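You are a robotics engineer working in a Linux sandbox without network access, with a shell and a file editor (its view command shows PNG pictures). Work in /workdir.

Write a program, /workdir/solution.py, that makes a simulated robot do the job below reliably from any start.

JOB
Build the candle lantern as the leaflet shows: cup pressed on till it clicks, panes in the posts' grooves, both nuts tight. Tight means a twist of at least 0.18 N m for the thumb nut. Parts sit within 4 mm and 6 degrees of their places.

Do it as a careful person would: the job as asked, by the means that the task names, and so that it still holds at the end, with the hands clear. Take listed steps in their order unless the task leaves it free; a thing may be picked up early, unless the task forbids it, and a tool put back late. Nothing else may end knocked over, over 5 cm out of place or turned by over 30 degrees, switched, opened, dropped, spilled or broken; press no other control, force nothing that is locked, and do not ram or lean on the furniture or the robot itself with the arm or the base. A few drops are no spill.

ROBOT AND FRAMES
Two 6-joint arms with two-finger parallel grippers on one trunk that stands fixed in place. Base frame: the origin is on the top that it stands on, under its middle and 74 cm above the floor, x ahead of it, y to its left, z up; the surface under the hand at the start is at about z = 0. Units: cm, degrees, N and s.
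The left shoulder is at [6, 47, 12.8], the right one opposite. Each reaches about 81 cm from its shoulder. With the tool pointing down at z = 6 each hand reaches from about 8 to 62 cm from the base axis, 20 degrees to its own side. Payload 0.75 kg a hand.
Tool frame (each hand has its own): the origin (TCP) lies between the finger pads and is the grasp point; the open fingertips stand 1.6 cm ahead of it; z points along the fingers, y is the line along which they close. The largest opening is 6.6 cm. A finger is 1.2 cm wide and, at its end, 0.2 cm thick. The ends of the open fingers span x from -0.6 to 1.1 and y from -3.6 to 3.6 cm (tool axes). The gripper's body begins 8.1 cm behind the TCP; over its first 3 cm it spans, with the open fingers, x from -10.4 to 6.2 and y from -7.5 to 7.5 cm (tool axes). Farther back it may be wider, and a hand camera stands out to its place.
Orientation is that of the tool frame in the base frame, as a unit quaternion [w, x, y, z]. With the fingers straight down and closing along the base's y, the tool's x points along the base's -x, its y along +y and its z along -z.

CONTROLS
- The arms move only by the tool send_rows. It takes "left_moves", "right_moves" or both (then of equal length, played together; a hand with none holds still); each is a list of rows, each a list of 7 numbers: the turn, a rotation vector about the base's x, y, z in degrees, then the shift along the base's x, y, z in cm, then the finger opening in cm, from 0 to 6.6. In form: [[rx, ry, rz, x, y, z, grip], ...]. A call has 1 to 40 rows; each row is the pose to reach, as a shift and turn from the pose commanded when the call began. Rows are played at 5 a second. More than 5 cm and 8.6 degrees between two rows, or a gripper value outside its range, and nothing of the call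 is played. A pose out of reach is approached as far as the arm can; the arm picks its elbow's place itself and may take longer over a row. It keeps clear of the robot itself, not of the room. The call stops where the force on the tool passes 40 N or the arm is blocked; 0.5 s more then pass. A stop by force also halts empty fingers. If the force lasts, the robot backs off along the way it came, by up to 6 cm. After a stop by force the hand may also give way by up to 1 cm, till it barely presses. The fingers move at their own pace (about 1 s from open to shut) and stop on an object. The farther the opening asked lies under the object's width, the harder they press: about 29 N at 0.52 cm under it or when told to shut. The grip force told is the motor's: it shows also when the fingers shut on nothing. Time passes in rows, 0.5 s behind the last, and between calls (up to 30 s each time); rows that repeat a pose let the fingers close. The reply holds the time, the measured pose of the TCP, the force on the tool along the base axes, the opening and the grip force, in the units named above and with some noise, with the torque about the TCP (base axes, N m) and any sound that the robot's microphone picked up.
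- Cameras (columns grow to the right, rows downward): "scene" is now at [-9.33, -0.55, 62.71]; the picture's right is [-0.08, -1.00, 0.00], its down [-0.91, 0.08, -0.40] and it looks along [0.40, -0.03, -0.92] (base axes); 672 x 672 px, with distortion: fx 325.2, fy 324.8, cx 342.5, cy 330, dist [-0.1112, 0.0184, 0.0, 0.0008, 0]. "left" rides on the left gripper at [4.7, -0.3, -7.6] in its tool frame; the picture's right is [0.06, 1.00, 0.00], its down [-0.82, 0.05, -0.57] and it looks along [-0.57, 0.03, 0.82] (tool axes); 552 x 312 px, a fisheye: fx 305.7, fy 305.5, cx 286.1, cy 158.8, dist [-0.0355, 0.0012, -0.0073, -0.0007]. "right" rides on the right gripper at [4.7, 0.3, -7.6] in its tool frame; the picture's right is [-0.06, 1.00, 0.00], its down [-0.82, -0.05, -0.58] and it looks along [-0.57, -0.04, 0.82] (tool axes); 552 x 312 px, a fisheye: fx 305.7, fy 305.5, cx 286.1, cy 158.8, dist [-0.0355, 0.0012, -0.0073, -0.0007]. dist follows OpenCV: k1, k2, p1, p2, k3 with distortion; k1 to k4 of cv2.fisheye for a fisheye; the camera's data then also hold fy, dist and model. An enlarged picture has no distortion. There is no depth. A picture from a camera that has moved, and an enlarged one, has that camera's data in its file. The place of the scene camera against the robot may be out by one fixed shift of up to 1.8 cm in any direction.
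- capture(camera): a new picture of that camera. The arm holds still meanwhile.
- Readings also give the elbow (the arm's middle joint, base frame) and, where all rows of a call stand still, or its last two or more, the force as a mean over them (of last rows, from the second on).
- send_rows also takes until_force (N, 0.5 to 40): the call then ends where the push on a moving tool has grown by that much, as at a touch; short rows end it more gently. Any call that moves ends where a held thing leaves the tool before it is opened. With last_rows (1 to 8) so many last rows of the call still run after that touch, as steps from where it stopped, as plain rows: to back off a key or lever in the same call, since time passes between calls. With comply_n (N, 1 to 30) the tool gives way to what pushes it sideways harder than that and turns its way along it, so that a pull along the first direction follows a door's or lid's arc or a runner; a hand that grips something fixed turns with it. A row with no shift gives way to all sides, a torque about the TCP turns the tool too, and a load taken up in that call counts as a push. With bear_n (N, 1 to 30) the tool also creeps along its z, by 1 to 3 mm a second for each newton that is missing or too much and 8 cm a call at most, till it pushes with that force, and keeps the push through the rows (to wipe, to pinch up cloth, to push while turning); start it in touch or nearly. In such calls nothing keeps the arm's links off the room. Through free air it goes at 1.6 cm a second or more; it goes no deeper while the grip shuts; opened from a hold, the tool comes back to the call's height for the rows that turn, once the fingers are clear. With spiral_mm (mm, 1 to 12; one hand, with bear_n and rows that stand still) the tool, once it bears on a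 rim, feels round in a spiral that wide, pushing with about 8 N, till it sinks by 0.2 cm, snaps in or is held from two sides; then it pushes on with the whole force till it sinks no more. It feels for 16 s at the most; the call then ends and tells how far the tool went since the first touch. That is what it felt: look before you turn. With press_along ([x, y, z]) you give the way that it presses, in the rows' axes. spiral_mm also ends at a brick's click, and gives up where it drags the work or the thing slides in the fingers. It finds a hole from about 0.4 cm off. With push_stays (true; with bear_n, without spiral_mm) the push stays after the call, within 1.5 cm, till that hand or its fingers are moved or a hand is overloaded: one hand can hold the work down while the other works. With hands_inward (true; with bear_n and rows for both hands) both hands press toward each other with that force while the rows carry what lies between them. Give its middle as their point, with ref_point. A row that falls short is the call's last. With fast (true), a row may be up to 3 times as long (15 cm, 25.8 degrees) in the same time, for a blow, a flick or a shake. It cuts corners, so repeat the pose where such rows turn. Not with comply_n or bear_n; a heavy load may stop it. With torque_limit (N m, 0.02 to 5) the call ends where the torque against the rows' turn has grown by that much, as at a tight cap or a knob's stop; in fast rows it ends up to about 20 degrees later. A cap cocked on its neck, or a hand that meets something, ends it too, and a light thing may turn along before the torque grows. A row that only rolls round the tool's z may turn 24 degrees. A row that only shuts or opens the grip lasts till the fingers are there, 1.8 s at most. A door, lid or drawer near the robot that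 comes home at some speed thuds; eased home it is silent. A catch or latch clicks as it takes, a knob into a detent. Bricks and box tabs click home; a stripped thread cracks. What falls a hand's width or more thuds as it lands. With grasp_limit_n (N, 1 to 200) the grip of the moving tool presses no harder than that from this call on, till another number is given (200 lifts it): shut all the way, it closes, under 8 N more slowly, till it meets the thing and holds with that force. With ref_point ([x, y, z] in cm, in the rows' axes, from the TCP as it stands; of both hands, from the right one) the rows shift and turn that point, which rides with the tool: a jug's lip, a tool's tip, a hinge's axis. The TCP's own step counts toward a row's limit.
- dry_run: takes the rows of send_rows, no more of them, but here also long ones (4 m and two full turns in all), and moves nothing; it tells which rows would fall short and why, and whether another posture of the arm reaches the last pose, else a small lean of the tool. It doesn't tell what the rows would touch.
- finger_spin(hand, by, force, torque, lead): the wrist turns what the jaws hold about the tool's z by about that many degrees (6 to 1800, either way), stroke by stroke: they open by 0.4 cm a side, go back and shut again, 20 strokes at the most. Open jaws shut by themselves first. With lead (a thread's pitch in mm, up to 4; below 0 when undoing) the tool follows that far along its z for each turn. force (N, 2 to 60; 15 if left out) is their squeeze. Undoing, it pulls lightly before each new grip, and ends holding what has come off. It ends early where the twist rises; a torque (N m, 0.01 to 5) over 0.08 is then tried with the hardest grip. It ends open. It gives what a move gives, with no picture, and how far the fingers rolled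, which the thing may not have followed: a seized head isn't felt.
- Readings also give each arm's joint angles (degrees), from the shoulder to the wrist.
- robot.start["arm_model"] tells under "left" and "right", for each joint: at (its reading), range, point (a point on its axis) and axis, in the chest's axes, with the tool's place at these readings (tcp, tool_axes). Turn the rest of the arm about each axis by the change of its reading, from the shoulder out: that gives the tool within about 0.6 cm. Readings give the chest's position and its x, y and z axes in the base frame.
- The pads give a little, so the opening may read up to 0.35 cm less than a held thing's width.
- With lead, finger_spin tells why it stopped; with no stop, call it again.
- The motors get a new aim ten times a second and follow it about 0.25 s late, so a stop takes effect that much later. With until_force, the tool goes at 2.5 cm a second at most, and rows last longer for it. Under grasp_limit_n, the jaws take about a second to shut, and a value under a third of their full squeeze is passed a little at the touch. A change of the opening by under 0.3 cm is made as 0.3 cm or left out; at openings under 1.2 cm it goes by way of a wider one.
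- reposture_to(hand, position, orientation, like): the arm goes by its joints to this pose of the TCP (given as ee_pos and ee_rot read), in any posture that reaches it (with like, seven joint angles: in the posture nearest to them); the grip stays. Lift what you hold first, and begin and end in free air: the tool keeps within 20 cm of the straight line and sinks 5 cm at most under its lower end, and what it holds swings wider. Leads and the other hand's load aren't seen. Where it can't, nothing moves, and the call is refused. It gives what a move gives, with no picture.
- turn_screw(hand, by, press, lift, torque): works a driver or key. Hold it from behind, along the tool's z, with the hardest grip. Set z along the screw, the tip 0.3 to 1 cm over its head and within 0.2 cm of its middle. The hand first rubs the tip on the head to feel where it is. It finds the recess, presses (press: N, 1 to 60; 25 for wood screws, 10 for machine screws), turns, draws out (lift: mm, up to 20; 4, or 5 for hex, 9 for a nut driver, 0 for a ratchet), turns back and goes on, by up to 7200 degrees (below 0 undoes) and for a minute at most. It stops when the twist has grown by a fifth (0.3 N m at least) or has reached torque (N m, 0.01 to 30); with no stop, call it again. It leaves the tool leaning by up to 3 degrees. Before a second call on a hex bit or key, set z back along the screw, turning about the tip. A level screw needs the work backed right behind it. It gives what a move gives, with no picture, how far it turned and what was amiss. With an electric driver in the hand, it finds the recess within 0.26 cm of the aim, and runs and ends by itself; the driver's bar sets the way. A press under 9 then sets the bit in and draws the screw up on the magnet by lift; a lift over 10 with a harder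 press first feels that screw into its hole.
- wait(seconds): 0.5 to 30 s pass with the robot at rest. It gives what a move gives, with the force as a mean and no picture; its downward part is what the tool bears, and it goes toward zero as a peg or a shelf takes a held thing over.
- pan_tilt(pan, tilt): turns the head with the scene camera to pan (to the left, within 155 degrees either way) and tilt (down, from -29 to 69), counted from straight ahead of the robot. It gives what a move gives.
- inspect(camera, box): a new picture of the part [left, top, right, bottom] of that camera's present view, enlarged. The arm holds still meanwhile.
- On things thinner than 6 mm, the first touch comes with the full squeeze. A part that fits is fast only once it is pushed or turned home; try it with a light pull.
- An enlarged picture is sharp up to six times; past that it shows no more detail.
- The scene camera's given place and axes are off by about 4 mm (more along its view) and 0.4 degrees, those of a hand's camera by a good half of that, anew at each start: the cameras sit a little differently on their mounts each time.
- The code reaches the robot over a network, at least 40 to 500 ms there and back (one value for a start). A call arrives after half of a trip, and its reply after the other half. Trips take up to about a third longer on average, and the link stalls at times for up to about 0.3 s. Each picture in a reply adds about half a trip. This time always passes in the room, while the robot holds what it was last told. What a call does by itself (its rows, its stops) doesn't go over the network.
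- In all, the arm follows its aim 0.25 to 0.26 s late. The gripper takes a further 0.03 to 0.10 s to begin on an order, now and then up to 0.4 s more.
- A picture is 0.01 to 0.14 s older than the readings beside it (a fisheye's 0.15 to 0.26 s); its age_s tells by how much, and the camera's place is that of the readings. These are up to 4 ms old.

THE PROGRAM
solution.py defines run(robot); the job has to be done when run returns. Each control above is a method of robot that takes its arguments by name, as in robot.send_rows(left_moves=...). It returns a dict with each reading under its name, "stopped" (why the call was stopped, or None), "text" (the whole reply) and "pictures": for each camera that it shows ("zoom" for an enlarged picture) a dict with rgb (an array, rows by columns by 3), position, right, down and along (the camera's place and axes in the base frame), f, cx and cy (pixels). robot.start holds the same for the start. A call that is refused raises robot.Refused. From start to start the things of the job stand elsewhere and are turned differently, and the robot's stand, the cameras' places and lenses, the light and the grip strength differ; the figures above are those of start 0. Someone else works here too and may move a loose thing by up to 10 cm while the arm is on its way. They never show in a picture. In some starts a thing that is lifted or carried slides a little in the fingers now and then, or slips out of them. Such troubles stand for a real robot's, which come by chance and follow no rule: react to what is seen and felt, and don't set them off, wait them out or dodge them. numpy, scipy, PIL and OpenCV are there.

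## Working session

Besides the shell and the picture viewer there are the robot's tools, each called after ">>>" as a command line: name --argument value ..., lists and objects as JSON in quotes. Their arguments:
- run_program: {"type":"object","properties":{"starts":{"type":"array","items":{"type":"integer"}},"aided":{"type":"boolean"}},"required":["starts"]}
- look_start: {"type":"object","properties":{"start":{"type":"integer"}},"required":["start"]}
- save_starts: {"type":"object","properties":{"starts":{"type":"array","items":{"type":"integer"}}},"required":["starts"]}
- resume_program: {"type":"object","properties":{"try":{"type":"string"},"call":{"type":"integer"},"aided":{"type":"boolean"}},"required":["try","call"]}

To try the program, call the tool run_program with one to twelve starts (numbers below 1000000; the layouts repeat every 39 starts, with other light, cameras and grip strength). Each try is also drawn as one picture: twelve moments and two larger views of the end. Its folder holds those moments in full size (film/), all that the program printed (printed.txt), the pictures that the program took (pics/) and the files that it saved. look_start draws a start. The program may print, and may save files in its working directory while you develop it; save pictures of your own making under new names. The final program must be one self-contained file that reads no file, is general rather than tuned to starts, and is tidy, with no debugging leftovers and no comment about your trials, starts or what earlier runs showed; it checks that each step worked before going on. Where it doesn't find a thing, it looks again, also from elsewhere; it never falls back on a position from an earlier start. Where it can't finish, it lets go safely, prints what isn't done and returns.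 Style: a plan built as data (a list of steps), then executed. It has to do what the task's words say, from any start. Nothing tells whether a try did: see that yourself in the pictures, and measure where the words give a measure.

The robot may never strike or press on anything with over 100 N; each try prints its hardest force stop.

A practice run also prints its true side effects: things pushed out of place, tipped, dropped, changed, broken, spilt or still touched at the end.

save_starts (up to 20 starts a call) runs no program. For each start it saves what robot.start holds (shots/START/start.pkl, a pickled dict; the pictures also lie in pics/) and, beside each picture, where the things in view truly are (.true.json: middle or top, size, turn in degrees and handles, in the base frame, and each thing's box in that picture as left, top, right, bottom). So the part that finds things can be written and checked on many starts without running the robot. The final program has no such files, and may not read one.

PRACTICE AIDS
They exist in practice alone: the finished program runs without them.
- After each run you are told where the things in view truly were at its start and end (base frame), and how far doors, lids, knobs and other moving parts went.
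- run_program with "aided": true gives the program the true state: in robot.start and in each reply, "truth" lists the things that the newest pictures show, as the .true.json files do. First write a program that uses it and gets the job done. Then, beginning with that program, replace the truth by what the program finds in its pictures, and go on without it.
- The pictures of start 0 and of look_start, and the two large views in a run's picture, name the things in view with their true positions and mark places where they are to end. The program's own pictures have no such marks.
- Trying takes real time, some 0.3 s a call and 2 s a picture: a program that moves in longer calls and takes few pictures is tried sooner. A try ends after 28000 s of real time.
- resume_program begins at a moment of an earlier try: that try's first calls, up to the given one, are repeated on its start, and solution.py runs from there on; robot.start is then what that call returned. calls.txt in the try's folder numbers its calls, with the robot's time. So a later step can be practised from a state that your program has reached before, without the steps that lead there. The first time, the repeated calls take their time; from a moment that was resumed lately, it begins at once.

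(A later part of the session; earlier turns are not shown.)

```bash
cd /workdir; cat src/i_hunt.py; cat src/l_fallen.py; cat harness.py; cat sol_dev.py; cat edit1.py; cat upgrade.py
```

```text
# ---------------------------------------------------------------- finding a part that has fallen

def anyhow(part, shift, turn):
    """A part that may lie on other things can be out in every way."""
    return Loose(part, shift, turn, part.shape.bounds[0])


class Hunt:
    """Finds a part, however it lies: random poses are bred till they fill the patches of its colour in some views."""

    def __init__(self, sight, views, part):
        self.sight, self.views, self.part, self.random = sight, views, part, np.random.default_rng(0)
        shape, self.middle = part.shape, part.shape.bounds[0]
        self.hull = np.vstack(shape.corners) - self.middle
        self.filling = shape.filling[:24] - self.middle
        sizes = length(shape.edges[:, 3:6] - shape.edges[:, :3]) * shape.edges[:, 13]
        self.edges = shape.edges[np.searchsorted(np.cumsum(sizes) / sizes.sum(), (np.arange(72) + 0.5) / 72)]
        shares = (np.arange(72) * 0.618 % 1)[:, None]
        self.marks = self.edges[:, :3] * shares + self.edges[:, 3:6] * (1 - shares) - self.middle
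        self.layers = []
        for view in views:
            covered, tint = view.cover(sight.things, part.shape.clear), view.tint(part.kind.tint, sight.things)
            floor = view.on_level(np.argwhere(np.ones_like(covered))[:, ::-1], 0).reshape(*covered.shape, 3)
            layer = np.where(covered | (tint & ~sight.over_table(floor)), 0.4, tint).astype(np.float32)
            layer[[0, -1]] = layer[:, [0, -1]] = 0.4
            self.layers.append(layer)

    def lowest(self, axes):
        return -(axes[:, 2] @ self.hull.T).min(1)

    def seeds(self, view, layer, count=25000):
        """Middles and axes of likely stances, each with some point on a pixel of the part's colour."""
        random, free = self.random, cv2.erode((layer == 1).astype(np.uint8), np.ones((3, 3), np.uint8))
        pixels = np.argwhere(free)[:, ::-1]
        if len(pixels) < 10:
            return np.zeros((0, 3)), np.zeros((0, 3, 3))
        odd = random.random((3, count)) < [[0.6], [0.3], [0.35]]
        leans = np.where(odd[0], random.uniform(0, 120, count), random.choice([90, *self.part.kind.leans], count))
        rolls = 90 * random.integers(4, size=count) + odd[1] * random.uniform(-45, 45, count)
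        axes = Rotation.from_euler("ZYZ", np.c_[random.uniform(0, 360, count), leans, rolls], degrees=True).as_matrix()
        levers = np.einsum("nij,nj->ni", axes, random.choice(self.filling, count))
        heights = self.lowest(axes) + odd[2] * random.uniform(0, 3, count)
        middles = view.on_level(random.choice(pixels, count), heights + levers[:, 2]) - levers
        near = length((middles - self.part.place)[:, :2]) < 40
        return middles[near], axes[near]

    def fill(self, middles, axes):
        points = middles[:, None] + self.filling @ axes.transpose(0, 2, 1)
        return np.mean([view.read(layer, points).mean(1) for view, layer in zip(self.views, self.layers)], 0)

    def outline(self, middles, axes, blur):
        """How well the edges that face the cameras lie on the pictures' edges."""
        turned, scores = axes.transpose(0, 2, 1), []
        points, ways = middles[:, None] + self.marks @ turned, unit(self.edges[:, 3:6] - self.edges[:, :3]) @ turned
        for view in self.views:
            sights = view.camera.place - points
            one, other = [np.sum(sights * (self.edges[:, k:k + 3] @ turned), -1) > 0 for k in (6, 9)]
            shown = np.where(self.edges[:, 12] > 0, one != other, one | other)
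            scores.append(np.sum(view.edge_scores(*view.normals(points, ways), blur) * shown, 1) / shown.sum(1).clip(1))
        return np.mean(scores, 0)

    def distinct(self, middles, axes, scores, count):
        """The best poses that are unlike each other and do not lie within other things."""
        kept, others = [], [thing for thing in self.sight.things if isinstance(thing, Part)]
        spans = np.einsum("nij,j,nkj->nik", axes, self.part.shape.bounds[1], axes).reshape(-1, 9)
        marks = np.c_[middles, spans / 2]
        for k in np.argsort(-scores)[:1500]:
            if len(kept) < count and np.all(length(marks[kept] - marks[k]) > 1.2):
                points = middles[k] + self.filling @ axes[k].T
                if all(np.mean(thing.shape.distances(apply(inv(thing.pose), points)) < 0) < 0.25 for thing in others):
                    kept.append(k)
        return middles[kept], axes[kept]

    def poses(self):
        """The few likeliest poses."""
        middles, axes = map(np.concatenate, zip(*map(self.seeds, self.views, self.layers)))
        middles, axes = self.distinct(middles, axes, self.fill(middles, axes), 60)
        for stride, blur in ((1.0, 8), (0.8, 8), (0.6, 8), (0.5, 4), (0.35, 4), (0.25, 4), (0.15, 2)) * bool(len(axes)):
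            steps = stride * self.random.standard_normal((len(axes), 40, 6)) * [1, 1, 0.6, 0.1, 0.1, 0.1]
            steps[:, 0] = 0
            middles = (middles[:, None] + steps[..., :3]).reshape(-1, 3)
            axes = Rotation.from_rotvec(steps[..., 3:].reshape(-1, 3)).as_matrix() @ np.repeat(axes, 40, 0)
            middles[:, 2] = np.maximum(middles[:, 2], self.lowest(axes))
            scores = (self.fill(middles, axes) + self.outline(middles, axes, blur)).reshape(-1, 40)
            best = 40 * np.arange(len(scores)) + scores.argmax(1)
            middles, axes = self.distinct(middles[best], axes[best], scores.max(1), 6 if blur == 2 else 40)
        return [pose(middle, turn) @ pose(-self.middle) for middle, turn in zip(middles, axes)]

    def find(self, arm, sighted):
        """Put the part where it fits best, maybe near a pose at which it has been sighted; gives whether it is found."""
        part, lost_at, ranked = self.part, self.part.pose, []
        for part.pose in sighted + self.poses():
            fit = Fit(self.views, [part], [anyhow(part, 0.5, 4)], self.sight.screens()).search(800, 2)
            fill = self.fill(apply(part.pose, self.middle)[None], part.pose[None, :3, :3])[0]
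            log('hunt', part.name, round(fit.quality(), 2), round(fill, 2), round(fit.seen[part]), apply(part.pose, self.middle), lean_of(part.pose).round())
            ranked.append((fit.quality() + fill, part.pose))
        score, part.pose = max(ranked, key=lambda item: item[0], default=(0, lost_at))
        if score > 1.0:
            rolls = [part.pose @ flat(0, 0, turn) for turn in ((0, 30, -30) if part.kind is CORNER_POST else (0,))]
            self.sight.likeliest(self.views, [part], rolls, lambda: anyhow(part, 0.3, 4))
            if self.sight.measure(arm, self.views, [part], [anyhow(part, 0.4, 3)]):
                return True
        part.pose = lost_at
        return False


# ---------------------------------------------------------------- righting a fallen part

class Righter:
    """A fallen part is gripped aslant and put down slanting the other way: upright, or first on its side elsewhere."""

    def __init__(self, shop, part, arm):
        self.shop, self.part, self.arm, self.kind = shop, part, arm, part.kind
        self.space = shop.space(arm, [part, *shop.rig.bodies()], opening=part.kind.opening)

    @cached_property
    def spots(self):
        return list(islice(self.shop.free_spots(self.part, self.arm), 0, 240, 20))

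    @classmethod
    def best_way(cls, shop, part):
        """The part's pose, with the end up that is to be its top, and the best way to right it or None."""
        sides = sorted(set(part.kind.leans) - {0, 180}, key=lambda lean: abs(lean - lean_of(part.pose)))
        righters, best = [cls(shop, part, arm) for arm in shop.arms], (6.0, part.pose, None)
        for leans in ([0], *[[side, 0] for side in sides[:1]]):
            for righter, flip in product(righters, part.kind.flips):
                way = cheapest(islice(righter.ways(part.pose @ flip, leans), 40 // len(leans)**2))
                if way and (way.cost + 6 * (len(leans) - 1) < best[0] or not best[2]):
                    best = way.cost + 6 * (len(leans) - 1), part.pose @ flip, way
            if best[0] < 6:
                break
        return best[1:]

    def cost(self, tool):
        return self.shop.grip_cost(self.space, self.kind, tool, 3.5) if tool[2, 2] < -0.4 else np.inf

    def grips(self, frame, lean):
        """The grips on the part at a pose that suit a turn to a lean, each with its cost, the cheapest first."""
        tilts = [side * ((lean_of(frame) + lean) / 2 + more) for more in (0, 12, -12) for side in (1, -1)]
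        tools = [frame @ grip for tilt in tilts for grip in self.kind.grips(tilt, lying=True)]
        level = min(abs(tool[2, 1]) for tool in tools) + 0.05
        tools = [shifted(tool, rise * Z) for tool in tools if abs(tool[2, 1]) < level for rise in (0, 0.35, 0.7)]
        usual = apply(frame, self.kind.points[0])
        grips = [(self.cost(tool) + 1 + tool[2, 2] + min(1, length(apply(tool, self.kind.point) - usual) / 2),
                  inv(frame) @ tool) for tool in tools]
        return sorted((item for item in grips if item[0] < np.inf), key=lambda item: item[0])

    def goals(self, grip, lean):
        """Poses of the part at a lean: on the table, or in the empty slots of its rack."""
        rack = self.part.rack
        if rack and not lean:
            filled = [other.local for other in self.shop.parts() if other.parent is rack]
            return [rack.pose @ slot @ flat(0, 0, turn) for _, slot in rack.kind.stock
                    if all(length((slot - other)[:2, 3]) > 2 for other in filled)
                    for turn in range(0, 360, 180 if self.kind is GLASS else 90)]
        axes = min((rot(side * lean * grip[:3, 1]) for side in (1, -1)), key=lambda axes: axes[2] @ grip[:3, 2])
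        goals = (flat(*spot[:2, 3], yaw) @ self.kind.resting(axes) for spot in self.spots for yaw in range(0, 360, 45))
        return (goal for goal in goals if self.space.distance(self.kind.shape, goal) > 2)

    def best_slot(self, grip):
        return min(self.goals(grip, 0), key=lambda goal: self.cost(goal @ grip))

    def ways(self, frame, leans):
        """Ways to take the part from a pose to the first of some leans, from where it can go on to the others."""
        for taking, grip in self.grips(frame, leans[0]):
            for goal in self.goals(grip, leans[0]):
                cost = taking + self.cost(goal @ grip)
                if cost < np.inf and (not leans[1:] or any(
                        way.cost < 6 for flip in self.kind.flips for way in islice(self.ways(goal @ flip, leans[1:]), 4))):
                    yield Way(cost, self.part, self.arm, grip, goal)
"""dev only: logging, checkpoints, truth"""
from dev import *
import dev,os,traceback
LOG=open('log.txt','w') if not os.getcwd().rstrip('/').endswith('workdir') else sys.stdout
class Counted:
    def __init__(s,robot,n=0): s.__dict__.update(r=robot,n=n,truth=None,last=None,t=0,pic=None)
    def __getattr__(s,k):
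        a=getattr(s.r,k)
        if k in('start','Refused'): return a
        def f(**kw):
            s.__dict__['n']+=1; r=a(**kw); s.__dict__['last']=r
            if r.get('truth'):
                s.__dict__['truth']=r['truth']
                if k in('capture','inspect'): print(json.dumps([s.n,[(t['name'],t['centre'],t['yaw'],t['tilt'],t['foot_top_z']) for t in r['truth']]]),file=open('truth.txt','a'))
            if 't' in r: s.__dict__['t']=r['t']
            if 'left_grip_width' in r: print(s.n,r['t'],k,len(kw.get('left_moves') or kw.get('right_moves') or []),*[x for a in('left','right') if a+'_moves' in kw for x in(a[0],r[a+'_ee_pos'],r[a+'_grip_width'],r[a+'_grip_force'],r[a+'_ft_force'],r[a+'_moment'],kw[a+'_moves'][-1][-1])],int(time.time()),file=open('raw.txt','a'))
            if r.get('stopped'): log('STOPPED',r['stopped'])
            extra=[l for l in r['text'].split('\n') if not l.startswith(('stops so far','t:','left_','right_','chest','head pan','left joints allow','right joints allow','taken','truth'))] if k not in('capture','inspect') else []
            if extra: log('EXTRA',extra,[k for k in r if not k.startswith(('left_','right_','chest','head')) and k not in('t','text','pictures','stopped','truth')])
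            return r
        return f
R=[None]; LAST={}
def log(*a):
    print('[%d %.0fs]'%((R[0].n,R[0].t) if R[0] else (0,0)),*a,file=LOG,flush=True)
dev.log=log
def fmt(T): return '(%.2f %.2f %.2f y%.1f l%.1f)'%(*T[:3,3],yaw_of(T),lean_of(T))
_measure=Sight.measure
def measure(self,arm,views,bodies,loose,*a,**k):
    t=time.process_time(); h0=arm.hand.pose if arm else None; fits=[]
    _undo=Loose.undo; shots=[]
    def draw():
        if not shots: shots.append([overlay(v,bodies,self.screens()) for v in views])
    def undo(s): draw(); _undo(s)
    _q=Fit.quality
    def q(s,*b): fits[:]=[s]; return _q(s,*b)
    Loose.undo=undo; Fit.quality=q
    try: f=_measure(self,arm,views,bodies,loose,*a,**k)
    finally: Loose.undo=_undo; Fit.quality=_q
    draw(); os.makedirs('ov',exist_ok=True); mont(shots[0],len(views),'ov/%04d.jpg'%R[0].n)
    log('look',arm.side[0] if arm else '-','OK' if f else 'FAIL',' '.join('%s %.2f/%d'%(b.name[:6],fits[0].quality(b),fits[0].seen[b]) for b in bodies[:4]),'| hand',offset(arm.hand.pose,h0) if arm else '',
        *['| %s %s'%(l.body.name,offset(l.frame(),(l.first if l.body.parent is None else l.body.parent.pose@l.first)@l.pivot)) for l in loose[:2]],'%.1fs'%(time.process_time()-t))
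    return f
Sight.measure=measure
def wrap_robot(robot,n=0): R[0]=Counted(robot,n); return R[0]
KINDS={k.name:k for k in list(globals().values()) if isinstance(k,Kind)}
class Pk(pickle.Pickler):
    def persistent_id(s,o):
        if isinstance(o,Kind): return ('kind',o.name)
        if isinstance(o,Counted): return ('robot','')
        if isinstance(o,Shape):
            for k in KINDS.values():
                if k.shape is o: return ('shape',k.name)
        if isinstance(o,Seat): return ('seat',o.name)
def seats_of(plan):
    out={}
    for step in plan:
        for a in step[2:]:
            for s in a if isinstance(a,list) else [a]:
                if isinstance(s,Seat): out[s.name]=s
    return out
def save(b,plan,number,tag=''):
    with open('state_%d.pkl'%R[0].n,'wb') as f: Pk(f).dump((b,{n:(s.part,s.turn) for n,s in seats_of(plan).items()},plan[number][0],R[0].n))
    log('=====',plan[number][0],tag,'cpu %.0f'%time.process_time(),'rss',__import__('resource').getrusage(0).ru_maxrss//1024,time.strftime('%H:%M'))
def load(robot,path):
    plan=make_plan(); seats=seats_of(plan); c=wrap_robot(robot) if robot else None
    class Up(pickle.Unpickler):
        def persistent_load(s,p): return {'kind':lambda:KINDS[p[1]],'shape':lambda:KINDS[p[1]].shape,'robot':lambda:c,'seat':lambda:seats[p[1]]}[p[0]]()
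    b,st,name,n=Up(open('/workdir/runs/'+path,'rb')).load()
    for k,(part,turn) in st.items(): seats[k].part,seats[k].turn=part,turn
    if robot:
        c.__dict__['n']=n
        for a in b.arms:
            if a.side+'_ee_pos' in robot.start: assert np.abs(a.linkage.read(robot.start,a.side)-a.joints).max()<1,'wrong call'
    if os.path.exists('/workdir/upgrade.py'): exec(open('/workdir/upgrade.py').read(),{**globals(),'b':b,'plan':plan})
    return b,plan,[s[0] for s in plan].index(name)
def show_truth(*names):
    for t in R[0].truth or []:
        if any(n in t['name'] for n in names): log('   truth',t['name'],t['centre'],t['yaw'],t['tilt'],t['foot_top_z'])
_nudge=Rig.nudge
VERBOSE=[0]
def nudge(self,arm,goal,point,shift):
    b=apply(arm.hand.pose,point); _nudge(self,arm,goal,point,shift); a=apply(arm.hand.pose,point)
    if VERBOSE[0]: log('   nudge',shift,'gone',a-b,'miss',apply(goal,point)-a,offset(goal,arm.hand.pose)[3:],'F',arm.force)
Rig.nudge=nudge
def _print(*a): log('PRINT',*a); print(*a)
dev.print=_print
def main(robot,path=None,until=None,strict=False):
    if path: b,plan,first=load(robot,path)
    else: b,plan,first=Builder(wrap_robot(robot)),make_plan(),0
    for number,step in list(enumerate(plan))[first:]:
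        save(b,plan,number)
        LAST.update(seats=seats_of(plan),plan=plan)
        if until and step[0].startswith(until): LAST['until']=1; return b
        if step[0]=='press the cup on':
            for p in b.parts(): log('   map',p.name,fmt(p.pose))
        try: ok=carry_out(b,step,*([1] if strict else []))
        except Exception: log(traceback.format_exc()); raise
        if not ok:
            if not strict: carry_out(b,("let go",Builder.give_up),2)
            print('not done:',step[0]); return b
    log('BUILT'); print('built in %.0f s'%R[0].t); return b
NAMES={'lantern base':BASE,'beeswax candle':CANDLE,'corner post':CORNER_POST,'glass pane':GLASS,'top frame':TOP_FRAME,'copper hood':HOOD,'strap handle':STRAP,'candle cup':CUP,'thumb nut':NUT}
import sys; sys.path.insert(0,'/workdir')
def run(robot):
    import harness as H
    H.cv2.setNumThreads(1)
    b=H.main(robot,until='check the lantern')
    nuts=[s for s in H.LAST['seats'].values() if s.swing]
    if len(nuts)==2 and H.LAST.get('until'):
        for seat in nuts:
            arm,span=b.reach_nut(seat); b.wind_up(arm,seat,0.25); H.log('VERIFY',H.np.array(b.twist(arm,span,0.2)[0]))
        print('finished',H.carry_out(b,H.LAST['plan'][-1],2))
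import re
def sub(path, old, new, count=1):
    s=open('src/'+path).read()
    assert s.count(old)>=1,(path,old[:60])
    assert count!=1 or s.count(old)==1,(path,old[:60],s.count(old))
    open('src/'+path,'w').write(s.replace(old,new))
def between(path, start, end, new):
    s=open('src/'+path).read()
    assert s.count(start)==1,(path,start,s.count(start))
    a=s.index(start); b=s.index(end,a+len(start)) if end else len(s)
    open('src/'+path,'w').write(s[:a]+new+s[b:])
b.deck,b.base,b.post_rack,b.pane_rack=b.kit[:4]
if not b.under_way or len(b.under_way)==2: b.under_way=None,None,None

for a in b.arms:
    if not hasattr(a,'failed'): a.failed=[]

if b.sight.table is not None and b.sight.table.ndim==3: b.sight.table=ConvexHull(b.sight.table[:,0]).equations
for p in b.kit:
    if not hasattr(p,'rack'):
        p.rack={CORNER_POST:b.post_rack,GLASS:b.pane_rack}.get(p.kind); p.lost=bool(p.home and p.parent is None); p.askew=p.lost
```

```bash
cd /workdir; sed -n 196,206p src/l_build.py; cat src/d_view.py | sed -n 120,331p; cat src/g_plan.py
```

```text
    def fetch(self, seats, stage):
        """Get a part for one of the seats into a hand that reaches that seat.

        Where no hand has a way, the base is stood elsewhere for the rest of the stage, or the part is brought nearer.
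        """
        kind = seats[0].kind
        self.search(*LARGE)
        self.tidy_up()
        self.search(*LARGE, *[kind] * (not self.spare(kind)))
        self.stopped_over = False
        facing = [np.sum(unit(eye - edges[:, :3]) * edges[:, k:k + 3], 1) for k in (6, 9)]
        edges = edges[np.where(edges[:, 12] > 0, facing[0] * facing[1] < 0, np.maximum(*facing) > 0.03)]
        span = length(self.project(apply(frame, edges[:, :3])) - self.project(apply(frame, edges[:, 3:6])))
        counts = np.clip(np.rint(span / spacing), 1, 40).astype(int)
        index = np.repeat(np.arange(len(edges)), counts)
        share = (np.arange(len(index)) - np.repeat(np.cumsum(counts) - counts, counts) + 1.0) / (counts[index] + 1)
        along = (edges[:, 3:6] - edges[:, :3])[index]
        points = edges[index, :3] + along * share[:, None]
        weights = edges[index, 13] * np.minimum(span / counts / spacing, 1.0)[index]
        keep = self.shows(apply(frame, points), {body, *screens})
        return points[keep], unit(along[keep]), weights[keep]

    def normals(self, points, directions):
        """Pixels of edge points, and the direction across the edge there."""
        pixels = self.project(points)
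        along = unit(self.project(points + 0.02 * directions) - pixels)
        return pixels, np.stack([-along[..., 1], along[..., 0]], -1)

    def profiles(self, pixels, normals, reach):
        """Strength of edges that run the right way, sampled across each edge point."""
        steps = np.arange(-reach, reach + 1, dtype=np.float32)
        along = np.c_[normals[:, 1], -normals[:, 0]]
        total = [0, 0]
        for side in (-1.5, 0, 1.5):
            grid = ((pixels + side * along)[:, None] + steps[None, :, None] * normals[:, None]).astype(np.float32)
            total = [t + cv2.remap(s, grid, None, cv2.INTER_LINEAR) / 3 for t, s in zip(total, self.slopes)]
        across, lengthwise = [length(total[0] * n[:, None, :1] + total[1] * n[:, None, 1:]) for n in (normals, along)]
        return np.sqrt(np.maximum(across**2 - lengthwise**2, 0))

    def edge_maps(self, blur):
        """For eight directions, how near each pixel is to an edge of that direction (0 to 1)."""
        if blur not in self._maps:
            maps = []
            for angle in np.arange(8) * np.pi / 8:
                c, s = float(np.cos(angle)), float(np.sin(angle))
                across = (c * self.slopes[0] + s * self.slopes[1])**2
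                lengthwise = (c * self.slopes[1] - s * self.slopes[0])**2
                strength = np.sqrt(np.maximum(across.sum(2) - 3 * lengthwise.sum(2), 0))
                strength = strength**2 / (strength**2 + EDGE_LEVEL**2)
                wide = cv2.dilate(strength, np.ones((2 * (blur // 2) + 1,) * 2, np.uint8))
                maps.append(np.pad(cv2.GaussianBlur(wide, (0, 0), 0.3 + blur / 2), 1))
            self._maps[blur] = np.array(maps)
        return self._maps[blur]

    def edge_scores(self, pixels, normals, blur):
        bins = np.rint(np.arctan2(normals[..., 1], normals[..., 0]) * 8 / np.pi).astype(int) % 8
        cells = (np.rint(pixels) + 1).clip(0, self.lens.size + 1).astype(int)
        return self.edge_maps(blur)[bins, cells[..., 1], cells[..., 0]]


EDGE_LEVEL = 4.0


# ---------------------------------------------------------------- fitting shapes to pictures

class Loose:
    """A body whose pose a fit may change, with how far (cm, degrees) about its pivot it is likely to be out."""

    def __init__(self, body, shift=0.0, turn=0.0, pivot=(0, 0, 0), axes=np.eye(3), doubt=None):
        self.body, self.pivot = body, pose(pivot)
        spread = np.r_[np.ones(3) * shift, np.ones(3) * turn].clip(1e-4)
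        self.root = np.kron(np.eye(2), axes) * spread if doubt is None else np.linalg.cholesky(doubt)
        self.first = body.local.copy()

    def frame(self):
        return self.body.pose @ self.pivot

    def step(self, amount):
        self.body.pose = moved(self.frame(), self.root @ amount) @ inv(self.pivot)

    def strain(self):
        """How far it has gone, in units of the likely error."""
        first = self.first if self.body.parent is None else self.body.parent.pose @ self.first
        return np.linalg.solve(self.root, offset(self.frame(), first @ self.pivot))

    def undo(self):
        self.body.local = self.first.copy()


class Trace:
    """The edge points of one body in one view."""

    def __init__(self, view, body, screens, spacing=5.0):
        self.view, self.body = view, body
        self.points, self.directions, self.weights = view.samples(body, screens, spacing)

    def locate(self):
        frame = self.body.pose
        self.world = apply(frame, self.points)
        self.pixels, self.normals = self.view.normals(self.world, self.directions @ frame[:3, :3].T)

    def flow(self, loose):
        """Pixel motion of each point for each unit of each loose body's error."""
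        eye = inv(self.view.camera.pose)
        local = apply(eye, self.world)
        jacobian = np.stack([self.view.lens.project(local + 0.01 * axis) - self.pixels for axis in eye[:3, :3].T], -1)
        blocks = []
        for item in loose:
            sign = int(self.body.rides_on(item.body)) - int(self.view.camera.rides_on(item.body))
            lever = np.radians(np.cross((self.world - item.frame()[:3, 3])[:, None], jacobian))
            blocks.append(sign * 100 * np.concatenate([jacobian, lever], 2) @ item.root)
        return np.concatenate(blocks, 2)

    def match(self, reach, width):
        """For each point: the distance to the likeliest edge across it, and how clear that edge is."""
        strength = self.view.profiles(self.pixels, self.normals, reach + 1)
        left, mid, right = strength[:, :-2], strength[:, 1:-1], strength[:, 2:]
        vertex = 0.5 * (left - right) / np.minimum(left - 2 * mid + right, -1e-6)
        places = np.arange(-reach, reach + 1) + vertex.clip(-1, 1)
        clear = ((mid >= left) & (mid > right)) * mid**2 / (mid**2 + EDGE_LEVEL**2)
        best = np.argmax(clear * mid**0.3 * np.exp(-0.5 * (places / width)**2), 1)
        rows = np.arange(len(best))
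        return places[rows, best], clear[rows, best]


class Fit:
    """Moves loose bodies until their shapes' edges lie on the pictures' edges."""

    def __init__(self, views, bodies, loose, screens=()):
        self.views, self.bodies, self.loose = views, bodies, loose
        self.screens = [*bodies, *screens]
        self.support, self.seen, self.doubt = {}, {}, None

    def traces(self, spacing=5.0):
        traces = [Trace(view, body, self.screens, spacing) for view in self.views for body in self.bodies]
        return [trace for trace in traces if len(trace.points) > 2]

    def state(self):
        return [item.body.local.copy() for item in self.loose]

    def restore(self, state):
        for item, local in zip(self.loose, state):
            item.body.local = local.copy()

    def step(self, amount):
        for k, item in enumerate(self.loose):
            item.step(amount[6 * k:6 * k + 6])

    def refine(self, widths=(4, 3, 2, 1.5, 1, 1), traces=None):
        traces = self.traces() if traces is None else traces
        size = 6 * len(self.loose)
        for width in widths:
            normal, pull = np.eye(size), -np.concatenate([item.strain() for item in self.loose])
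            self.support = dict.fromkeys(self.bodies, 0.0)
            self.seen = dict.fromkeys(self.bodies, 1e-6)
            for trace in traces:
                trace.locate()
                miss, clear = trace.match(int(2 * width + 1), width)
                rows = np.einsum("ni,nij->nj", trace.normals, trace.flow(self.loose))
                weight = trace.weights * clear / (1 + (miss / (0.8 * width))**2)**2 / (1.2 * width)**2
                normal += rows.T @ (rows * weight[:, None])
                pull += rows.T @ (miss * weight)
                self.support[trace.body] += np.sum(trace.weights * clear * np.exp(-0.5 * miss**2))
                self.seen[trace.body] += trace.weights.sum()
            self.doubt = np.linalg.inv(normal)
            self.step(self.doubt @ pull)
        return self

    def quality(self, *bodies):
        """The share of these bodies' expected edges (or of all) that the pictures bear out."""
        bodies = bodies or self.bodies
        return sum(self.support[body] for body in bodies) / sum(self.seen[body] for body in bodies)

    def search(self, tries=3000, keep=5):
        """Try many poses within the likely error, refine the best few, and stay with the best."""
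        traces = self.traces(7.0)
        if not traces:
            return self.refine(traces=traces)
        for trace in traces:
            trace.locate()
        start, size = self.state(), 6 * len(self.loose)
        flows = [trace.flow(self.loose) for trace in traces]
        picks = [np.linspace(0, len(t.points) - 1, min(len(t.points), 120)).astype(int) for t in traces]
        total = sum(trace.weights.sum() for trace in traces)

        def score(amounts, blur):
            result = -0.003 * np.sum(amounts**2, 1)
            for trace, flow, pick in zip(traces, flows, picks):
                pixels = trace.pixels[pick] + (amounts @ flow[pick].reshape(-1, size).T).reshape(len(amounts), -1, 2)
                hits = trace.view.edge_scores(pixels, trace.normals[pick], blur) @ trace.weights[pick]
                result = result + hits * len(trace.points) / len(pick) / total
            return result

        stacked = np.concatenate([flow.reshape(-1, size) for flow in flows])
        power, ways = np.linalg.eigh(2 * stacked.T @ stacked / len(stacked))
        sway = np.sqrt(power.clip(1e-9))
        random = np.random.default_rng(0)
        amounts = np.vstack([np.zeros(size), 1.2 * random.standard_normal((tries, size))])
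        blur = int(np.clip(sway.max() / 5, 2, 8))
        scores = score(amounts, blur)
        seeds = []
        for index in np.argsort(-scores):
            if all(length((amounts[index] - seed) @ ways * sway) > 1.5 * blur for seed in seeds):
                seeds.append(amounts[index])
                if len(seeds) == 3 * keep:
                    break
        seeds = np.array(seeds)
        for stride, blur in ((blur, blur), (blur / 2, blur), (2.5, 2), (1.5, 2), (1.0, 2)):
            jumps = random.standard_normal((len(seeds), 60, size)) * np.minimum(0.5, 0.6 * stride / sway) @ ways.T
            jumps[:, 0] = 0
            trials = seeds[:, None] + jumps
            scores = score(trials.reshape(-1, size), blur).reshape(len(seeds), -1)
            seeds = trials[np.arange(len(seeds)), scores.argmax(1)]
        results = []
        for seed in seeds[np.argsort(-scores.max(1))[:keep]]:
            self.restore(start)
            self.step(seed)
            self.refine((3, 2, 1.5, 1), traces)
            strain = np.concatenate([item.strain() for item in self.loose])
            results.append((self.quality() - 0.003 * strain @ strain, self.state()))
        self.restore(max(results, key=lambda result: result[0])[1])
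        return self.refine((2, 1.5, 1, 1))


# ---------------------------------------------------------------- free space

def box_around(shape, frame):
    middle, half = shape.bounds
    return np.r_[apply(frame, middle), np.abs(frame[:3, :3]) @ half]


class Space:
    """Where one arm may go among the things as they stand, with a load that may slide down by sag."""

    def __init__(self, arm, things, opening=None, sag=0.0):
        self.arm, self.linkage = arm, arm.linkage
        riding = [thing for thing in things if thing is arm.held]
        self.load = [(thing.shape, thing.local @ pose(-drop * Z)) for thing in riding for drop in {0.0, sag}]
        self.hand = arm.hand.shape if opening is None else hand_shape(round(opening, 1))
        self.fixed = [(thing.shape, thing.pose) for thing in things if thing not in (*riding, arm.hand, *arm.limbs)]
        self.boxes = np.array([box_around(*item) for item in self.fixed])
        self.own = np.array([thing is arm.pedestal for thing in things if thing not in (*riding, arm.hand, *arm.limbs)])

    def distance(self, shape, frame, skip=False):
        box = box_around(shape, frame)
        near = np.all(np.abs(self.boxes[:, :3] - box[:3]) < self.boxes[:, 3:] + box[3:] + FAR, 1) & ~np.array(skip)
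        return min([FAR] + [gap(shape, frame, *self.fixed[k]) for k in np.flatnonzero(near)])

    def clearance(self, joints, table=True):
        """How near the arm and its load come to anything, up to FAR."""
        if joints is None:
            return -FAR
        tool = self.linkage.real(joints)
        moving = [(self.hand, tool), *[(shape, tool @ local) for shape, local in self.load]]
        result = min(self.distance(shape, frame) for shape, frame in moving)
        for limb, frame in zip(self.arm.limbs, self.linkage.limb_poses(joints)):
            result = min(result, self.distance(limb.shape, frame, self.own) - 0.5)
        if table:
            result = min(result, *[apply(frame, shape.cloud)[:, 2].min() for shape, frame in moving])
        return result

    def open_between(self, start, end, margin):
        count = self.linkage.rows_for(start, end, 1.6)
        shares = np.arange(1, count + 1) / (count + 1)
        order = np.argsort(np.arange(count) * 0.618 % 1)
        return all(self.clearance(start + (end - start) * share) >= margin for share in shares[order])

    def column(self, joints, way):
        """A posture and those beyond it along a way, as far as the arm can go without coming nearer to things."""
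        nodes, tool, room = [joints], self.linkage.real(joints), self.clearance(joints)
        least = min(room, 1.0) - (1.0 if room < 0 and way is Z else 0.15)
        for rise in (1.5, 3, 5, 7.5, 10, 13, 16, 20) if way is Z else (1.5, 3, 5):
            above = self.linkage.solve(shifted(tool, rise * way))
            if (tool[2, 3] + rise * way[2] > 38 or self.clearance(above) < least or abs(above[5] - joints[5]) > 45
                    or not self.open_between(nodes[-1], above, least)):
                break
            nodes.append(above)
        return nodes

    def way_out(self, joints):
        """Postures that lead into the open: straight up or, where the arm cannot rise, aslant."""
        upward = self.column(joints, Z)
        if self.clearance(upward[-1]) > 0.6 or self.clearance(joints) < -0.2:
            return upward
        ways = [unit(rot(heading * Z) @ X + slope * Z) for slope in (1, 0.1) for heading in range(0, 360, 30)]
        return max([upward, *(self.column(joints, way) for way in ways)], key=lambda nodes: self.clearance(nodes[-1]))

    def span(self, path):
        places = [np.r_[self.linkage.told(joints)[:3, 3], joints[3:] / 8] for joints in path]
        return length(np.diff(places, axis=0)).sum()

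    def stopover(self, start, target, random):
        """A posture near start, rather toward target, with the fingers pointing much the same way; or None."""
        joints = start + (target - start) * random.choice([0, random.random()])
        step = random.normal((0, -4, 0, 0, 0, 0), (10, 10, 14, 0, 7, 20)) * random.choice([0.4, 1.0])
        joints = joints + step - step[1:3].sum() * np.eye(6)[4]
        tools = [self.linkage.told(posture) for posture in (joints, start, target)]
        places, leans = np.abs([tool[:3, 3] for tool in tools]), [180 - lean_of(tool) for tool in tools]
        if (self.linkage.allowed(joints) and self.linkage.joints_told(tools[0], self.linkage.STRETCH) is not None
                and np.all(places[0] < np.max([*places[1:], (50, 48, 38)], 0)) and leans[0] < max(20, *leans[1:])):
            return joints
        return None

    def route(self, goal):
        """Postures that lead from where the arm is to the goal posture, as clear of everything as may be."""
        random, ends = np.random.default_rng(0), (self.arm.joints, goal)
        columns = [self.way_out(joints) for joints in ends]
        for margin, tries in ((2.3, 120), (1.7, 250), (1.1, 500), (0.5, 700)):
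            trees = [[column[:k + 1] for k, joints in enumerate(column) if self.clearance(joints) > margin]
                     for column in columns]
            pairs = sorted(product(*trees), key=lambda pair: self.span(pair[0] + pair[1][::-1]))
            for attempt in range(tries if pairs else 0):
                for there, back in pairs:
                    if self.open_between(there[-1], back[-1], margin):
                        return self.straighten(there + back[::-1], margin)
                side, pairs = attempt % 2, []
                branch = trees[side][random.integers(len(trees[side]))]
                joints = self.stopover(branch[-1], ends[1 - side], random)
                if self.clearance(joints) > margin and self.open_between(branch[-1], joints, margin):
                    trees[side].append(branch + [joints])
                    nearest = sorted(trees[1 - side], key=lambda other: length((other[-1] - joints)[:3]))[:3]
                    pairs = [(trees[side][-1], other)[::1 - 2 * side] for other in nearest]
        raise Trouble(f"the {self.arm.side} arm has no free way")

    def straighten(self, path, margin):
        """Leave out the postures that a path can do without, and its start."""
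        roomy, kept = [self.clearance(joints) > margin for joints in path], [0]
        while kept[-1] < len(path) - 1:
            at = kept[-1]
            kept.append(next(k for k in range(len(path) - 1, at, -1) if k == at + 1 or (
                roomy[at] and roomy[k] and self.open_between(path[at], path[k], margin))))
        return [path[k] for k in kept[1:]]
```

```bash
cd /workdir; sed -n 1,149p src/e_kin.py; ls runs | tail -40; nproc
```

```text
# ---------------------------------------------------------------- an arm's geometry

def quaternion_pose(place, quaternion):
    return pose(place, Rotation.from_quat(np.roll(quaternion, -1)).as_matrix())


class Linkage:
    """Waist, shoulder, elbow, forearm roll, wrist and tool roll, with the errors of their readings."""

    STRETCH = 59.0  # farthest that the wrist is taken from the shoulder
    STIFFNESS = np.array([0.75, 4.6, 4.0, 0.17, 0.65, 0.17])  # N m for each degree that an aim leads its joint
    DRIFT = np.r_[[0.06] * 3, [0.15] * 3]  # what the model of the errors leaves unexplained

    def __init__(self, start, side):
        model, used = start["arm_model"][side], [0, 1, 3, 4, 5, 6]
        points = np.array(model["point"]) + start["chest position"]
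        mirror = np.sign(model["axis"][0][2])
        self.signs = np.array([mirror, 1, 1, mirror, 1, mirror])
        self.used = used
        self.limits = np.array(model["range"])[used]
        self.shoulder = points[1]
        upper = points[3] - points[1]
        self.lengths = length(np.array([upper, points[5] - points[3], model["tcp"] - np.array(model["point"][5])]))
        outward = np.cross(model["axis"][1], Z)
        self.bend = np.degrees(np.arctan2(upper @ outward, upper[2])) - model["at"][1]
        # errors: six joint zeros, four sags, the shoulder's pose, the tool's pose, the drift
        self.errors = np.zeros(28)
        self.doubt = np.diag(np.r_[1.0, 1.0, 1.0, 2.5, 2.5, 3.5, [0.6] * 4, 1.0, 1.0, 0.2, [0.5] * 3,
                                   [0.06] * 3, [0.4] * 3, self.DRIFT]**2)
        self.last_look, self.middle = None, (None, None)

    def chain(self, joints):
        """The tool's pose, and a point on each joint's axis and that axis."""
        waist = rot(joints[0] * Z)
        elbow = self.shoulder + waist @ rot((joints[1] + self.bend) * Y)[:, 2] * self.lengths[0]
        forearm = waist @ rot((joints[1] + joints[2]) * Y)
        wrist = elbow + forearm[:, 2] * self.lengths[1]
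        rolled = forearm @ rot(joints[3] * Z)
        tool = rolled @ rot(joints[4] * Y) @ rot(joints[5] * Z)
        points = np.array([self.shoulder, self.shoulder, elbow, wrist, wrist, wrist])
        axes = np.array([Z, waist[:, 1], waist[:, 1], forearm[:, 2], rolled[:, 1], tool[:, 2]])
        return pose(wrist + tool[:, 2] * self.lengths[2], tool), points, axes

    def told(self, joints):
        """The pose that the robot reports at these joint angles."""
        return self.chain(joints)[0]

    def limb_poses(self, joints):
        """Poses of the upper arm and the forearm, with z along them."""
        _, points, axes = self.chain(joints)
        ways = unit(np.diff(points[1:4], axis=0))
        return [pose(point, np.c_[np.cross(axes[1], way), axes[1], way]) for point, way in zip(points[1:3], ways)]

    def rows_for(self, start, end, stride):
        """How many rows the way between two postures takes."""
        steps = [self.jacobian(joints) @ (end - start) for joints in (start, (start + end) / 2, end)]
        return int(max(max(length(step[:3]), length(step[3:]) / 2) for step in steps) / stride) + 1

    def jacobian(self, joints):
        tool, points, axes = self.chain(joints)
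        return np.vstack([np.radians(np.cross(axes, tool[:3, 3] - points)).T, axes.T])

    def give(self, joints, force):
        """How far the aims must lead the joints for the tool to push with a force."""
        return force @ np.degrees(self.jacobian(joints)[:3]) / 100 / self.STIFFNESS

    def real(self, joints, errors=None):
        """Where the tool really is at these joint angles."""
        errors = self.errors if errors is None else errors
        load = np.degrees(self.jacobian(joints)[2]) / 50
        tool = self.told(joints + errors[:6] + load * np.r_[0, errors[6:10], 0])
        stand = pose(self.shoulder)
        return moved(moved(stand, errors[10:16]) @ inv(stand) @ tool @ moved(np.eye(4), errors[16:22]), errors[22:])

    def sensitivity(self, joints):
        now = self.real(joints)
        return np.array([offset(self.real(joints, self.errors + 0.01 * step), now) for step in np.eye(28)]).T * 100

    def expect(self, joints):
        """Get ready for a look from these joint angles; gives the covariance of the tool's pose."""
        travel = 99.0 if self.last_look is None else length(joints - self.last_look)
        keep = np.r_[np.ones(22), np.full(6, 0.9 * np.exp(-travel / 15))]
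        self.errors *= keep
        self.doubt = self.doubt * np.outer(keep, keep) + np.diag(np.r_[np.zeros(22), self.DRIFT**2] * (1 - keep**2))
        self.last_look = joints
        rows = self.sensitivity(joints)
        return rows @ self.doubt @ rows.T

    def learn(self, joints, seen, doubt):
        """Take in the tool's pose, and its covariance, as a look has corrected them."""
        rows = self.sensitivity(joints)
        before = rows @ self.doubt @ rows.T
        gain = self.doubt @ rows.T @ np.linalg.inv(before)
        self.doubt = self.doubt - gain @ (before - doubt) @ gain.T
        for _ in range(2):
            self.errors = self.errors + gain @ offset(seen, self.real(joints))

    def joints_told(self, goal, stretch=None):
        """Joint angles at which the robot reports this pose, or None where it is out of reach."""
        wrist = goal[:3, 3] - goal[:3, 2] * self.lengths[2] - self.shoulder
        span, (upper, fore, _) = length(wrist), self.lengths
        if not 8 < span < (stretch or upper + fore):
            return None
        waist = np.degrees(np.arctan2(wrist[1], wrist[0]))
        slope = np.degrees(np.arctan2(length(wrist[:2]), wrist[2]))
        first = slope - np.degrees(np.arccos((upper**2 + span**2 - fore**2) / (2 * upper * span))) - self.bend
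        second = slope + np.degrees(np.arccos((fore**2 + span**2 - upper**2) / (2 * fore * span)))
        rest = (rot(waist * Z) @ rot(second * Y)).T @ goal[:3, :3]
        wrist_angles = np.degrees([np.arctan2(rest[1, 2], rest[0, 2]), np.arccos(np.clip(rest[2, 2], -1, 1)),
                                   np.arctan2(rest[2, 1], -rest[2, 0])])
        return np.r_[waist, first, second - first, wrist_angles]

    def allowed(self, joints, spare=4.0):
        return (joints is not None and np.all(joints > self.limits[:, 0] + spare)
                and np.all(joints < self.limits[:, 1] - spare) and abs(joints[3]) < 110 and joints[4] > 12)

    def solve(self, goal, stretch=STRETCH):
        """Joint angles that really put the tool at goal, or None."""
        joints = self.joints_told(goal)
        for _ in range(3):
            if joints is None:
                return None
            told = goal @ inv(self.real(joints)) @ self.told(joints)
            joints = self.joints_told(told)
        if joints is None or self.joints_told(told, stretch) is None:
            return None
        return joints if self.allowed(joints) else None

    def stretch(self, points):
        """How far the wrist is from the shoulder when the fingers point straight down at points near the middle."""
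        key = self.errors.tobytes()
        if key != self.middle[0]:
            joints = np.array([-75 * np.sign(self.shoulder[1]), 45, 30, 0, 105, 0])
            real = self.real(joints)
            self.middle = key, self.chain(joints)[1][3] - real[:3, 3] + (real[:3, 2] + Z) * self.lengths[2]
        return length(points + self.middle[1] - self.shoulder)

    def sharpen(self, joints, reported):
        """Joint angles near the given ones that agree with a reported pose."""
        scale = np.r_[[1 / 0.007] * 3, [1 / 0.04] * 3]
        rows = np.vstack([self.jacobian(joints) * scale[:, None], np.eye(6) / 0.1])
        gaps = np.r_[offset(reported, self.told(joints)) * scale, np.zeros(6)]
        return joints + np.linalg.lstsq(rows, gaps, rcond=None)[0]

    def read(self, reply, side):
        joints = np.array(reply[side + "_joint angles"])[self.used] * self.signs
        return self.sharpen(joints, quaternion_pose(reply[side + "_ee_pos"], reply[side + "_ee_rot"]))
062_start113
062_start123
062_start127
062_start132
063_start140
063_start141
063_start142
063_start143
063_start144
063_start145
063_start146
063_start147
063_start148
063_start149
063_start150
063_start151
064_start142
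065_start142
066_start142
067_start142
068_start142
069_start187
070_start187
071_start187
072_start152
072_start153
072_start154
072_start155
072_start156
072_start157
072_start158
072_start159
072_start160
072_start161
072_start162
072_start163
073_start161
074_start161
075_start163
076_start163
2
```

```bash
cd /workdir; grep -h FINISH runs/07*/log.txt runs/06*/log.txt | sed "s/np.float64//g; s/[()',]//g" | cut -c1-330; echo; grep -h "INHAND strap" runs/0[5-7]*/log.txt | awk '{print $6}' | sort -n | uniq -c | tail -12
```

```text
[1045 1746s] FINISH [base 0.84 162 frame 0.92 287 hood 0.9 231 strap 0.62 246 cup 0.0 0 candle 0.0 0 nut 0.87 73 nut 0.89 58 post 0.67 69 post 0.75 48 post 0.0 0 post 0.0 0 pane 0.0 0 pane 0.92 24 pane 0.0 0 pane 0.0 0]
[1119 1938s] FINISH [base 0.84 162 frame 0.91 282 hood 0.93 222 strap 0.67 255 cup 0.0 0 candle 0.0 0 nut 0.86 75 nut 0.9 56 post 0.0 0 post 0.0 0 post 0.72 74 post 0.72 51 pane 0.0 0 pane 0.83 21 pane 0.0 0 pane 0.0 0]
[1073 1929s] FINISH [base 0.85 150 frame 0.9 282 hood 0.85 232 strap 0.64 260 cup 0.0 0 candle 0.0 0 nut 0.88 58 nut 0.87 70 post 0.72 72 post 0.67 49 post 0.0 0 post 0.0 0 pane 0.0 0 pane 0.9 27 pane 0.0 0 pane 0.0 0]
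[1030 1793s] FINISH [base 0.82 140 frame 0.9 274 hood 0.87 233 strap 0.68 270 cup 0.5 8 candle 0.0 0 nut 0.89 55 nut 0.87 75 post 0.7 70 post 0.72 50 post 0.0 0 post 0.0 0 pane 0.0 0 pane 0.92 27 pane 0.0 0 pane 0.0 0]
[1081 1743s] FINISH [base 0.85 142 frame 0.9 284 hood 0.85 228 strap 0.67 260 cup 0.0 0 candle 0.0 0 nut 0.88 61 nut 0.86 73 post 0.72 46 post 0.0 0 post 0.0 0 post 0.73 65 pane 0.0 0 pane 0.86 26 pane 0.0 0 pane 0.0 0]
[964 1725s] FINISH [base 0.83 161 frame 0.91 282 hood 0.9 224 strap 0.65 253 cup 0.0 0 candle 0.0 0 nut 0.9 57 nut 0.86 73 post 0.0 0 post 0.74 47 post 0.0 0 post 0.62 67 pane 0.0 0 pane 0.95 23 pane 0.0 0 pane 0.0 0]
[1050 1823s] FINISH [base 0.85 124 frame 0.9 288 hood 0.87 232 strap 0.7 260 cup 0.91 3 candle 0.0 0 nut 0.88 66 nut 0.85 73 post 0.74 71 post 0.7 49 post 0.0 0 post 0.0 0 pane 0.0 0 pane 0.89 28 pane 0.0 0 pane 0.0 0]
[1100 1919s] FINISH [base 0.86 150 frame 0.88 281 hood 0.87 233 strap 0.6 271 cup 0.0 0 candle 0.0 0 nut 0.87 71 nut 0.84 60 post 0.0 0 post 0.71 49 post 0.65 78 post 0.0 0 pane 0.0 0 pane 0.92 27 pane 0.0 0 pane 0.0 0]
[1128 1965s] FINISH [base 0.84 142 frame 0.88 288 hood 0.84 233 strap 0.61 268 cup 0.0 0 candle 0.0 0 nut 0.85 63 nut 0.85 71 post 0.0 0 post 0.67 49 post 0.54 70 post 0.0 0 pane 0.0 0 pane 0.92 27 pane 0.0 0 pane 0.0 0]
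[1319 2146s] FINISH [base 0.83 124 frame 0.82 278 hood 0.88 241 strap 0.1 257 cup 0.0 0 candle 0.0 0 nut 0.84 74 nut 0.87 58 post 0.72 64 post 0.57 47 post 0.0 0 post 0.0 0 pane 0.0 0 pane 0.65 29 pane 0.0 0 pane 0.0 0]
[1325 2153s] FINISH [base 0.83 124 frame 0.82 278 hood 0.88 241 strap 0.11 257 cup 0.0 0 candle 0.0 0 nut 0.83 76 nut 0.87 58 post 0.69 64 post 0.55 47 post 0.0 0 post 0.0 0 pane 0.0 0 pane 0.66 29 pane 0.0 0 pane 0.0 0]
[1016 1679s] FINISH [base 0.8 138 frame 0.89 284 hood 0.85 231 strap 0.65 273 cup 0.51 9 candle 0.0 0 nut 0.88 63 nut 0.84 72 post 0.0 0 post 0.0 0 post 0.6 72 post 0.81 51 pane 0.0 0 pane 0.94 27 pane 0.0 0 pane 0.0 0]
[1037 1738s] FINISH [base 0.84 156 frame 0.91 288 hood 0.88 225 strap 0.61 245 cup 0.0 0 candle 0.0 0 nut 0.86 70 nut 0.88 56 post 0.76 68 post 0.71 47 post 0.0 0 post 0.0 0 pane 0.0 0 pane 0.94 25 pane 0.0 0 pane 0.0 0]
[1500 2760s] FINISH [base 0.42 169 frame 0.45 266 hood 0.88 244 strap 0.12 261 cup 0.0 0 candle 0.0 0 nut 0.8 51 nut 0.21 71 post 0.0 0 post 0.2 55 post 0.0 0 post 0.62 90 pane 0.0 0 pane 0.47 25 pane 0.0 0 pane 0.0 0]
[1504 2765s] FINISH [base 0.84 171 frame 0.9 271 hood 0.9 240 strap 0.12 257 cup 0.0 0 candle 0.0 0 nut 0.88 50 nut 0.8 71 post 0.0 0 post 0.72 54 post 0.0 0 post 0.64 86 pane 0.0 0 pane 0.9 25 pane 0.0 0 pane 0.0 0]
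[950 1816s] FINISH [base 0.81 142 frame 0.89 287 hood 0.05 233 strap 0.59 263 cup 0.0 0 candle 0.0 0 nut 0.86 71 nut 0.86 63 post 0.71 78 post 0.64 50 post 0.0 0 post 0.0 0 pane 0.0 0 pane 0.68 27 pane 0.0 0 pane 0.0 0]
[956 1824s] FINISH [base 0.82 142 frame 0.89 287 hood 0.05 234 strap 0.6 258 cup 0.0 0 candle 0.0 0 nut 0.86 71 nut 0.86 63 post 0.71 78 post 0.65 50 post 0.0 0 post 0.0 0 pane 0.0 0 pane 0.68 27 pane 0.0 0 pane 0.0 0]
[1125 2026s] FINISH [base 0.85 144 frame 0.9 288 hood 0.87 235 strap 0.64 276 cup 0.0 0 candle 0.0 0 nut 0.87 64 nut 0.83 78 post 0.0 0 post 0.7 50 post 0.0 0 post 0.59 70 pane 0.0 0 pane 0.78 27 pane 0.0 0 pane 0.0 0]
[1091 1919s] FINISH [base 0.86 144 frame 0.9 289 hood 0.91 235 strap 0.7 272 cup 0.0 0 candle 0.0 0 nut 0.86 64 nut 0.84 75 post 0.0 0 post 0.0 0 post 0.67 70 post 0.69 49 pane 0.0 0 pane 0.92 28 pane 0.0 0 pane 0.0 0]
[1057 1878s] FINISH [base 0.81 165 frame 0.92 287 hood 0.9 226 strap 0.58 240 cup 0.0 0 candle 0.0 0 nut 0.83 56 nut 0.86 72 post 0.69 64 post 0.81 46 post 0.0 0 post 0.0 0 pane 0.0 0 pane 0.9 22 pane 0.0 0 pane 0.0 0]
[1060 1739s] FINISH [base 0.84 144 frame 0.88 287 hood 0.86 227 strap 0.61 252 cup 0.0 0 candle 0.0 0 nut 0.86 59 nut 0.87 70 post 0.72 67 post 0.67 46 post 0.0 0 post 0.0 0 pane 0.0 0 pane 0.91 27 pane 0.0 0 pane 0.0 0]

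      1 -0.09
      2 -0.08
      1 -0.07
      1 -0.06
      1 -0.05
      1 -0.04
      2 -0.01
      1 0.00
      2 0.02
      1 0.04
      1 0.13
      1 0.23
```

```bash
cd /workdir; cat t48.py | head -40; cat tt.py; sed -n 1,118p src/d_view.py | grep -n "def \|class " ; grep -n "reach\|PRINT" runs/072_start160/log.txt | head -30
```

```text
import harness as H, dev, builtins
from dev import *
P=builtins.print
def first_scene(run):
    return pic_of(run,6)
def setup(run):
    b,plan,k=H.load(None,'%s/state_5.pkl'%run)
    p=filepic(first_scene(run)); v=View(p,b.sight.head,b.rig.bodies()); b.sight.find_table(v)
    return b,v
if __name__=='__main__':
    b,v=setup('063_start148')
    b.look_for(None,v,TOP_FRAME,BASE,POST_RACK)
    for s,f in b.sight.guesses(v,PANE_RACK,0,30): P(round(s,2),fmt(f))
    t=v.tint('glassy',b.things); im=v.rgb.copy(); im2=im.copy(); im2[t]=(255,0,255)
    x,y=v.project(np.array([41,-35,5.])).astype(int)
    mont([cv2.resize(i[y-90:y+90,x-110:x+110],None,fx=3,fy=3) for i in (im,im2)],2,'o.jpg')
    P([t for t in json.loads(open('runs/063_start148/truth.txt').readline())[1] if 'pane' in t[0]])
import sys,json
run,names,a,b=sys.argv[1],sys.argv[2].split(','),int(sys.argv[3]),int(sys.argv[4]); last=None
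for l in open('runs/%s/truth.txt'%run):
    n,t=json.loads(l)
    if a<=n<=b:
        s=[(x[0][-6:],x[1],x[2],x[3]) for x in t if any(k in x[0] for k in names)]
        if s!=last and s: print(n,s); last=s
5:def camera_pose(picture):
10:class Lens:
11:    def __init__(self, picture):
18:    def project(self, points):
35:    def rays(self, pixels):
47:class View:
50:    def __init__(self, picture, camera, movers=()):
57:    def project(self, points):
60:    def inside(self, pixels, margin=3):
63:    def on_level(self, pixels, z):
69:    def read(self, layer, points):
74:    def shows(self, points, screens=()):
79:    def cover(self, bodies, glass=False):
90:    def tint(self, name, screens):
102:    def patches(self, layer):
109:    def hidden(self, points, bodies):
116:    def samples(self, body, screens, spacing=5.0):
72:[51 102s] PRINT press the cup on: the left hand does not reach
85:[62 130s] PRINT press the cup on: the left hand does not reach
98:[68 148s] PRINT press the cup on: the left hand does not reach
112:[86 183s] PRINT press the cup on: the left hand does not reach
270:[594 980s] PRINT put the top frame on: there is no room to grip the frame anew
```

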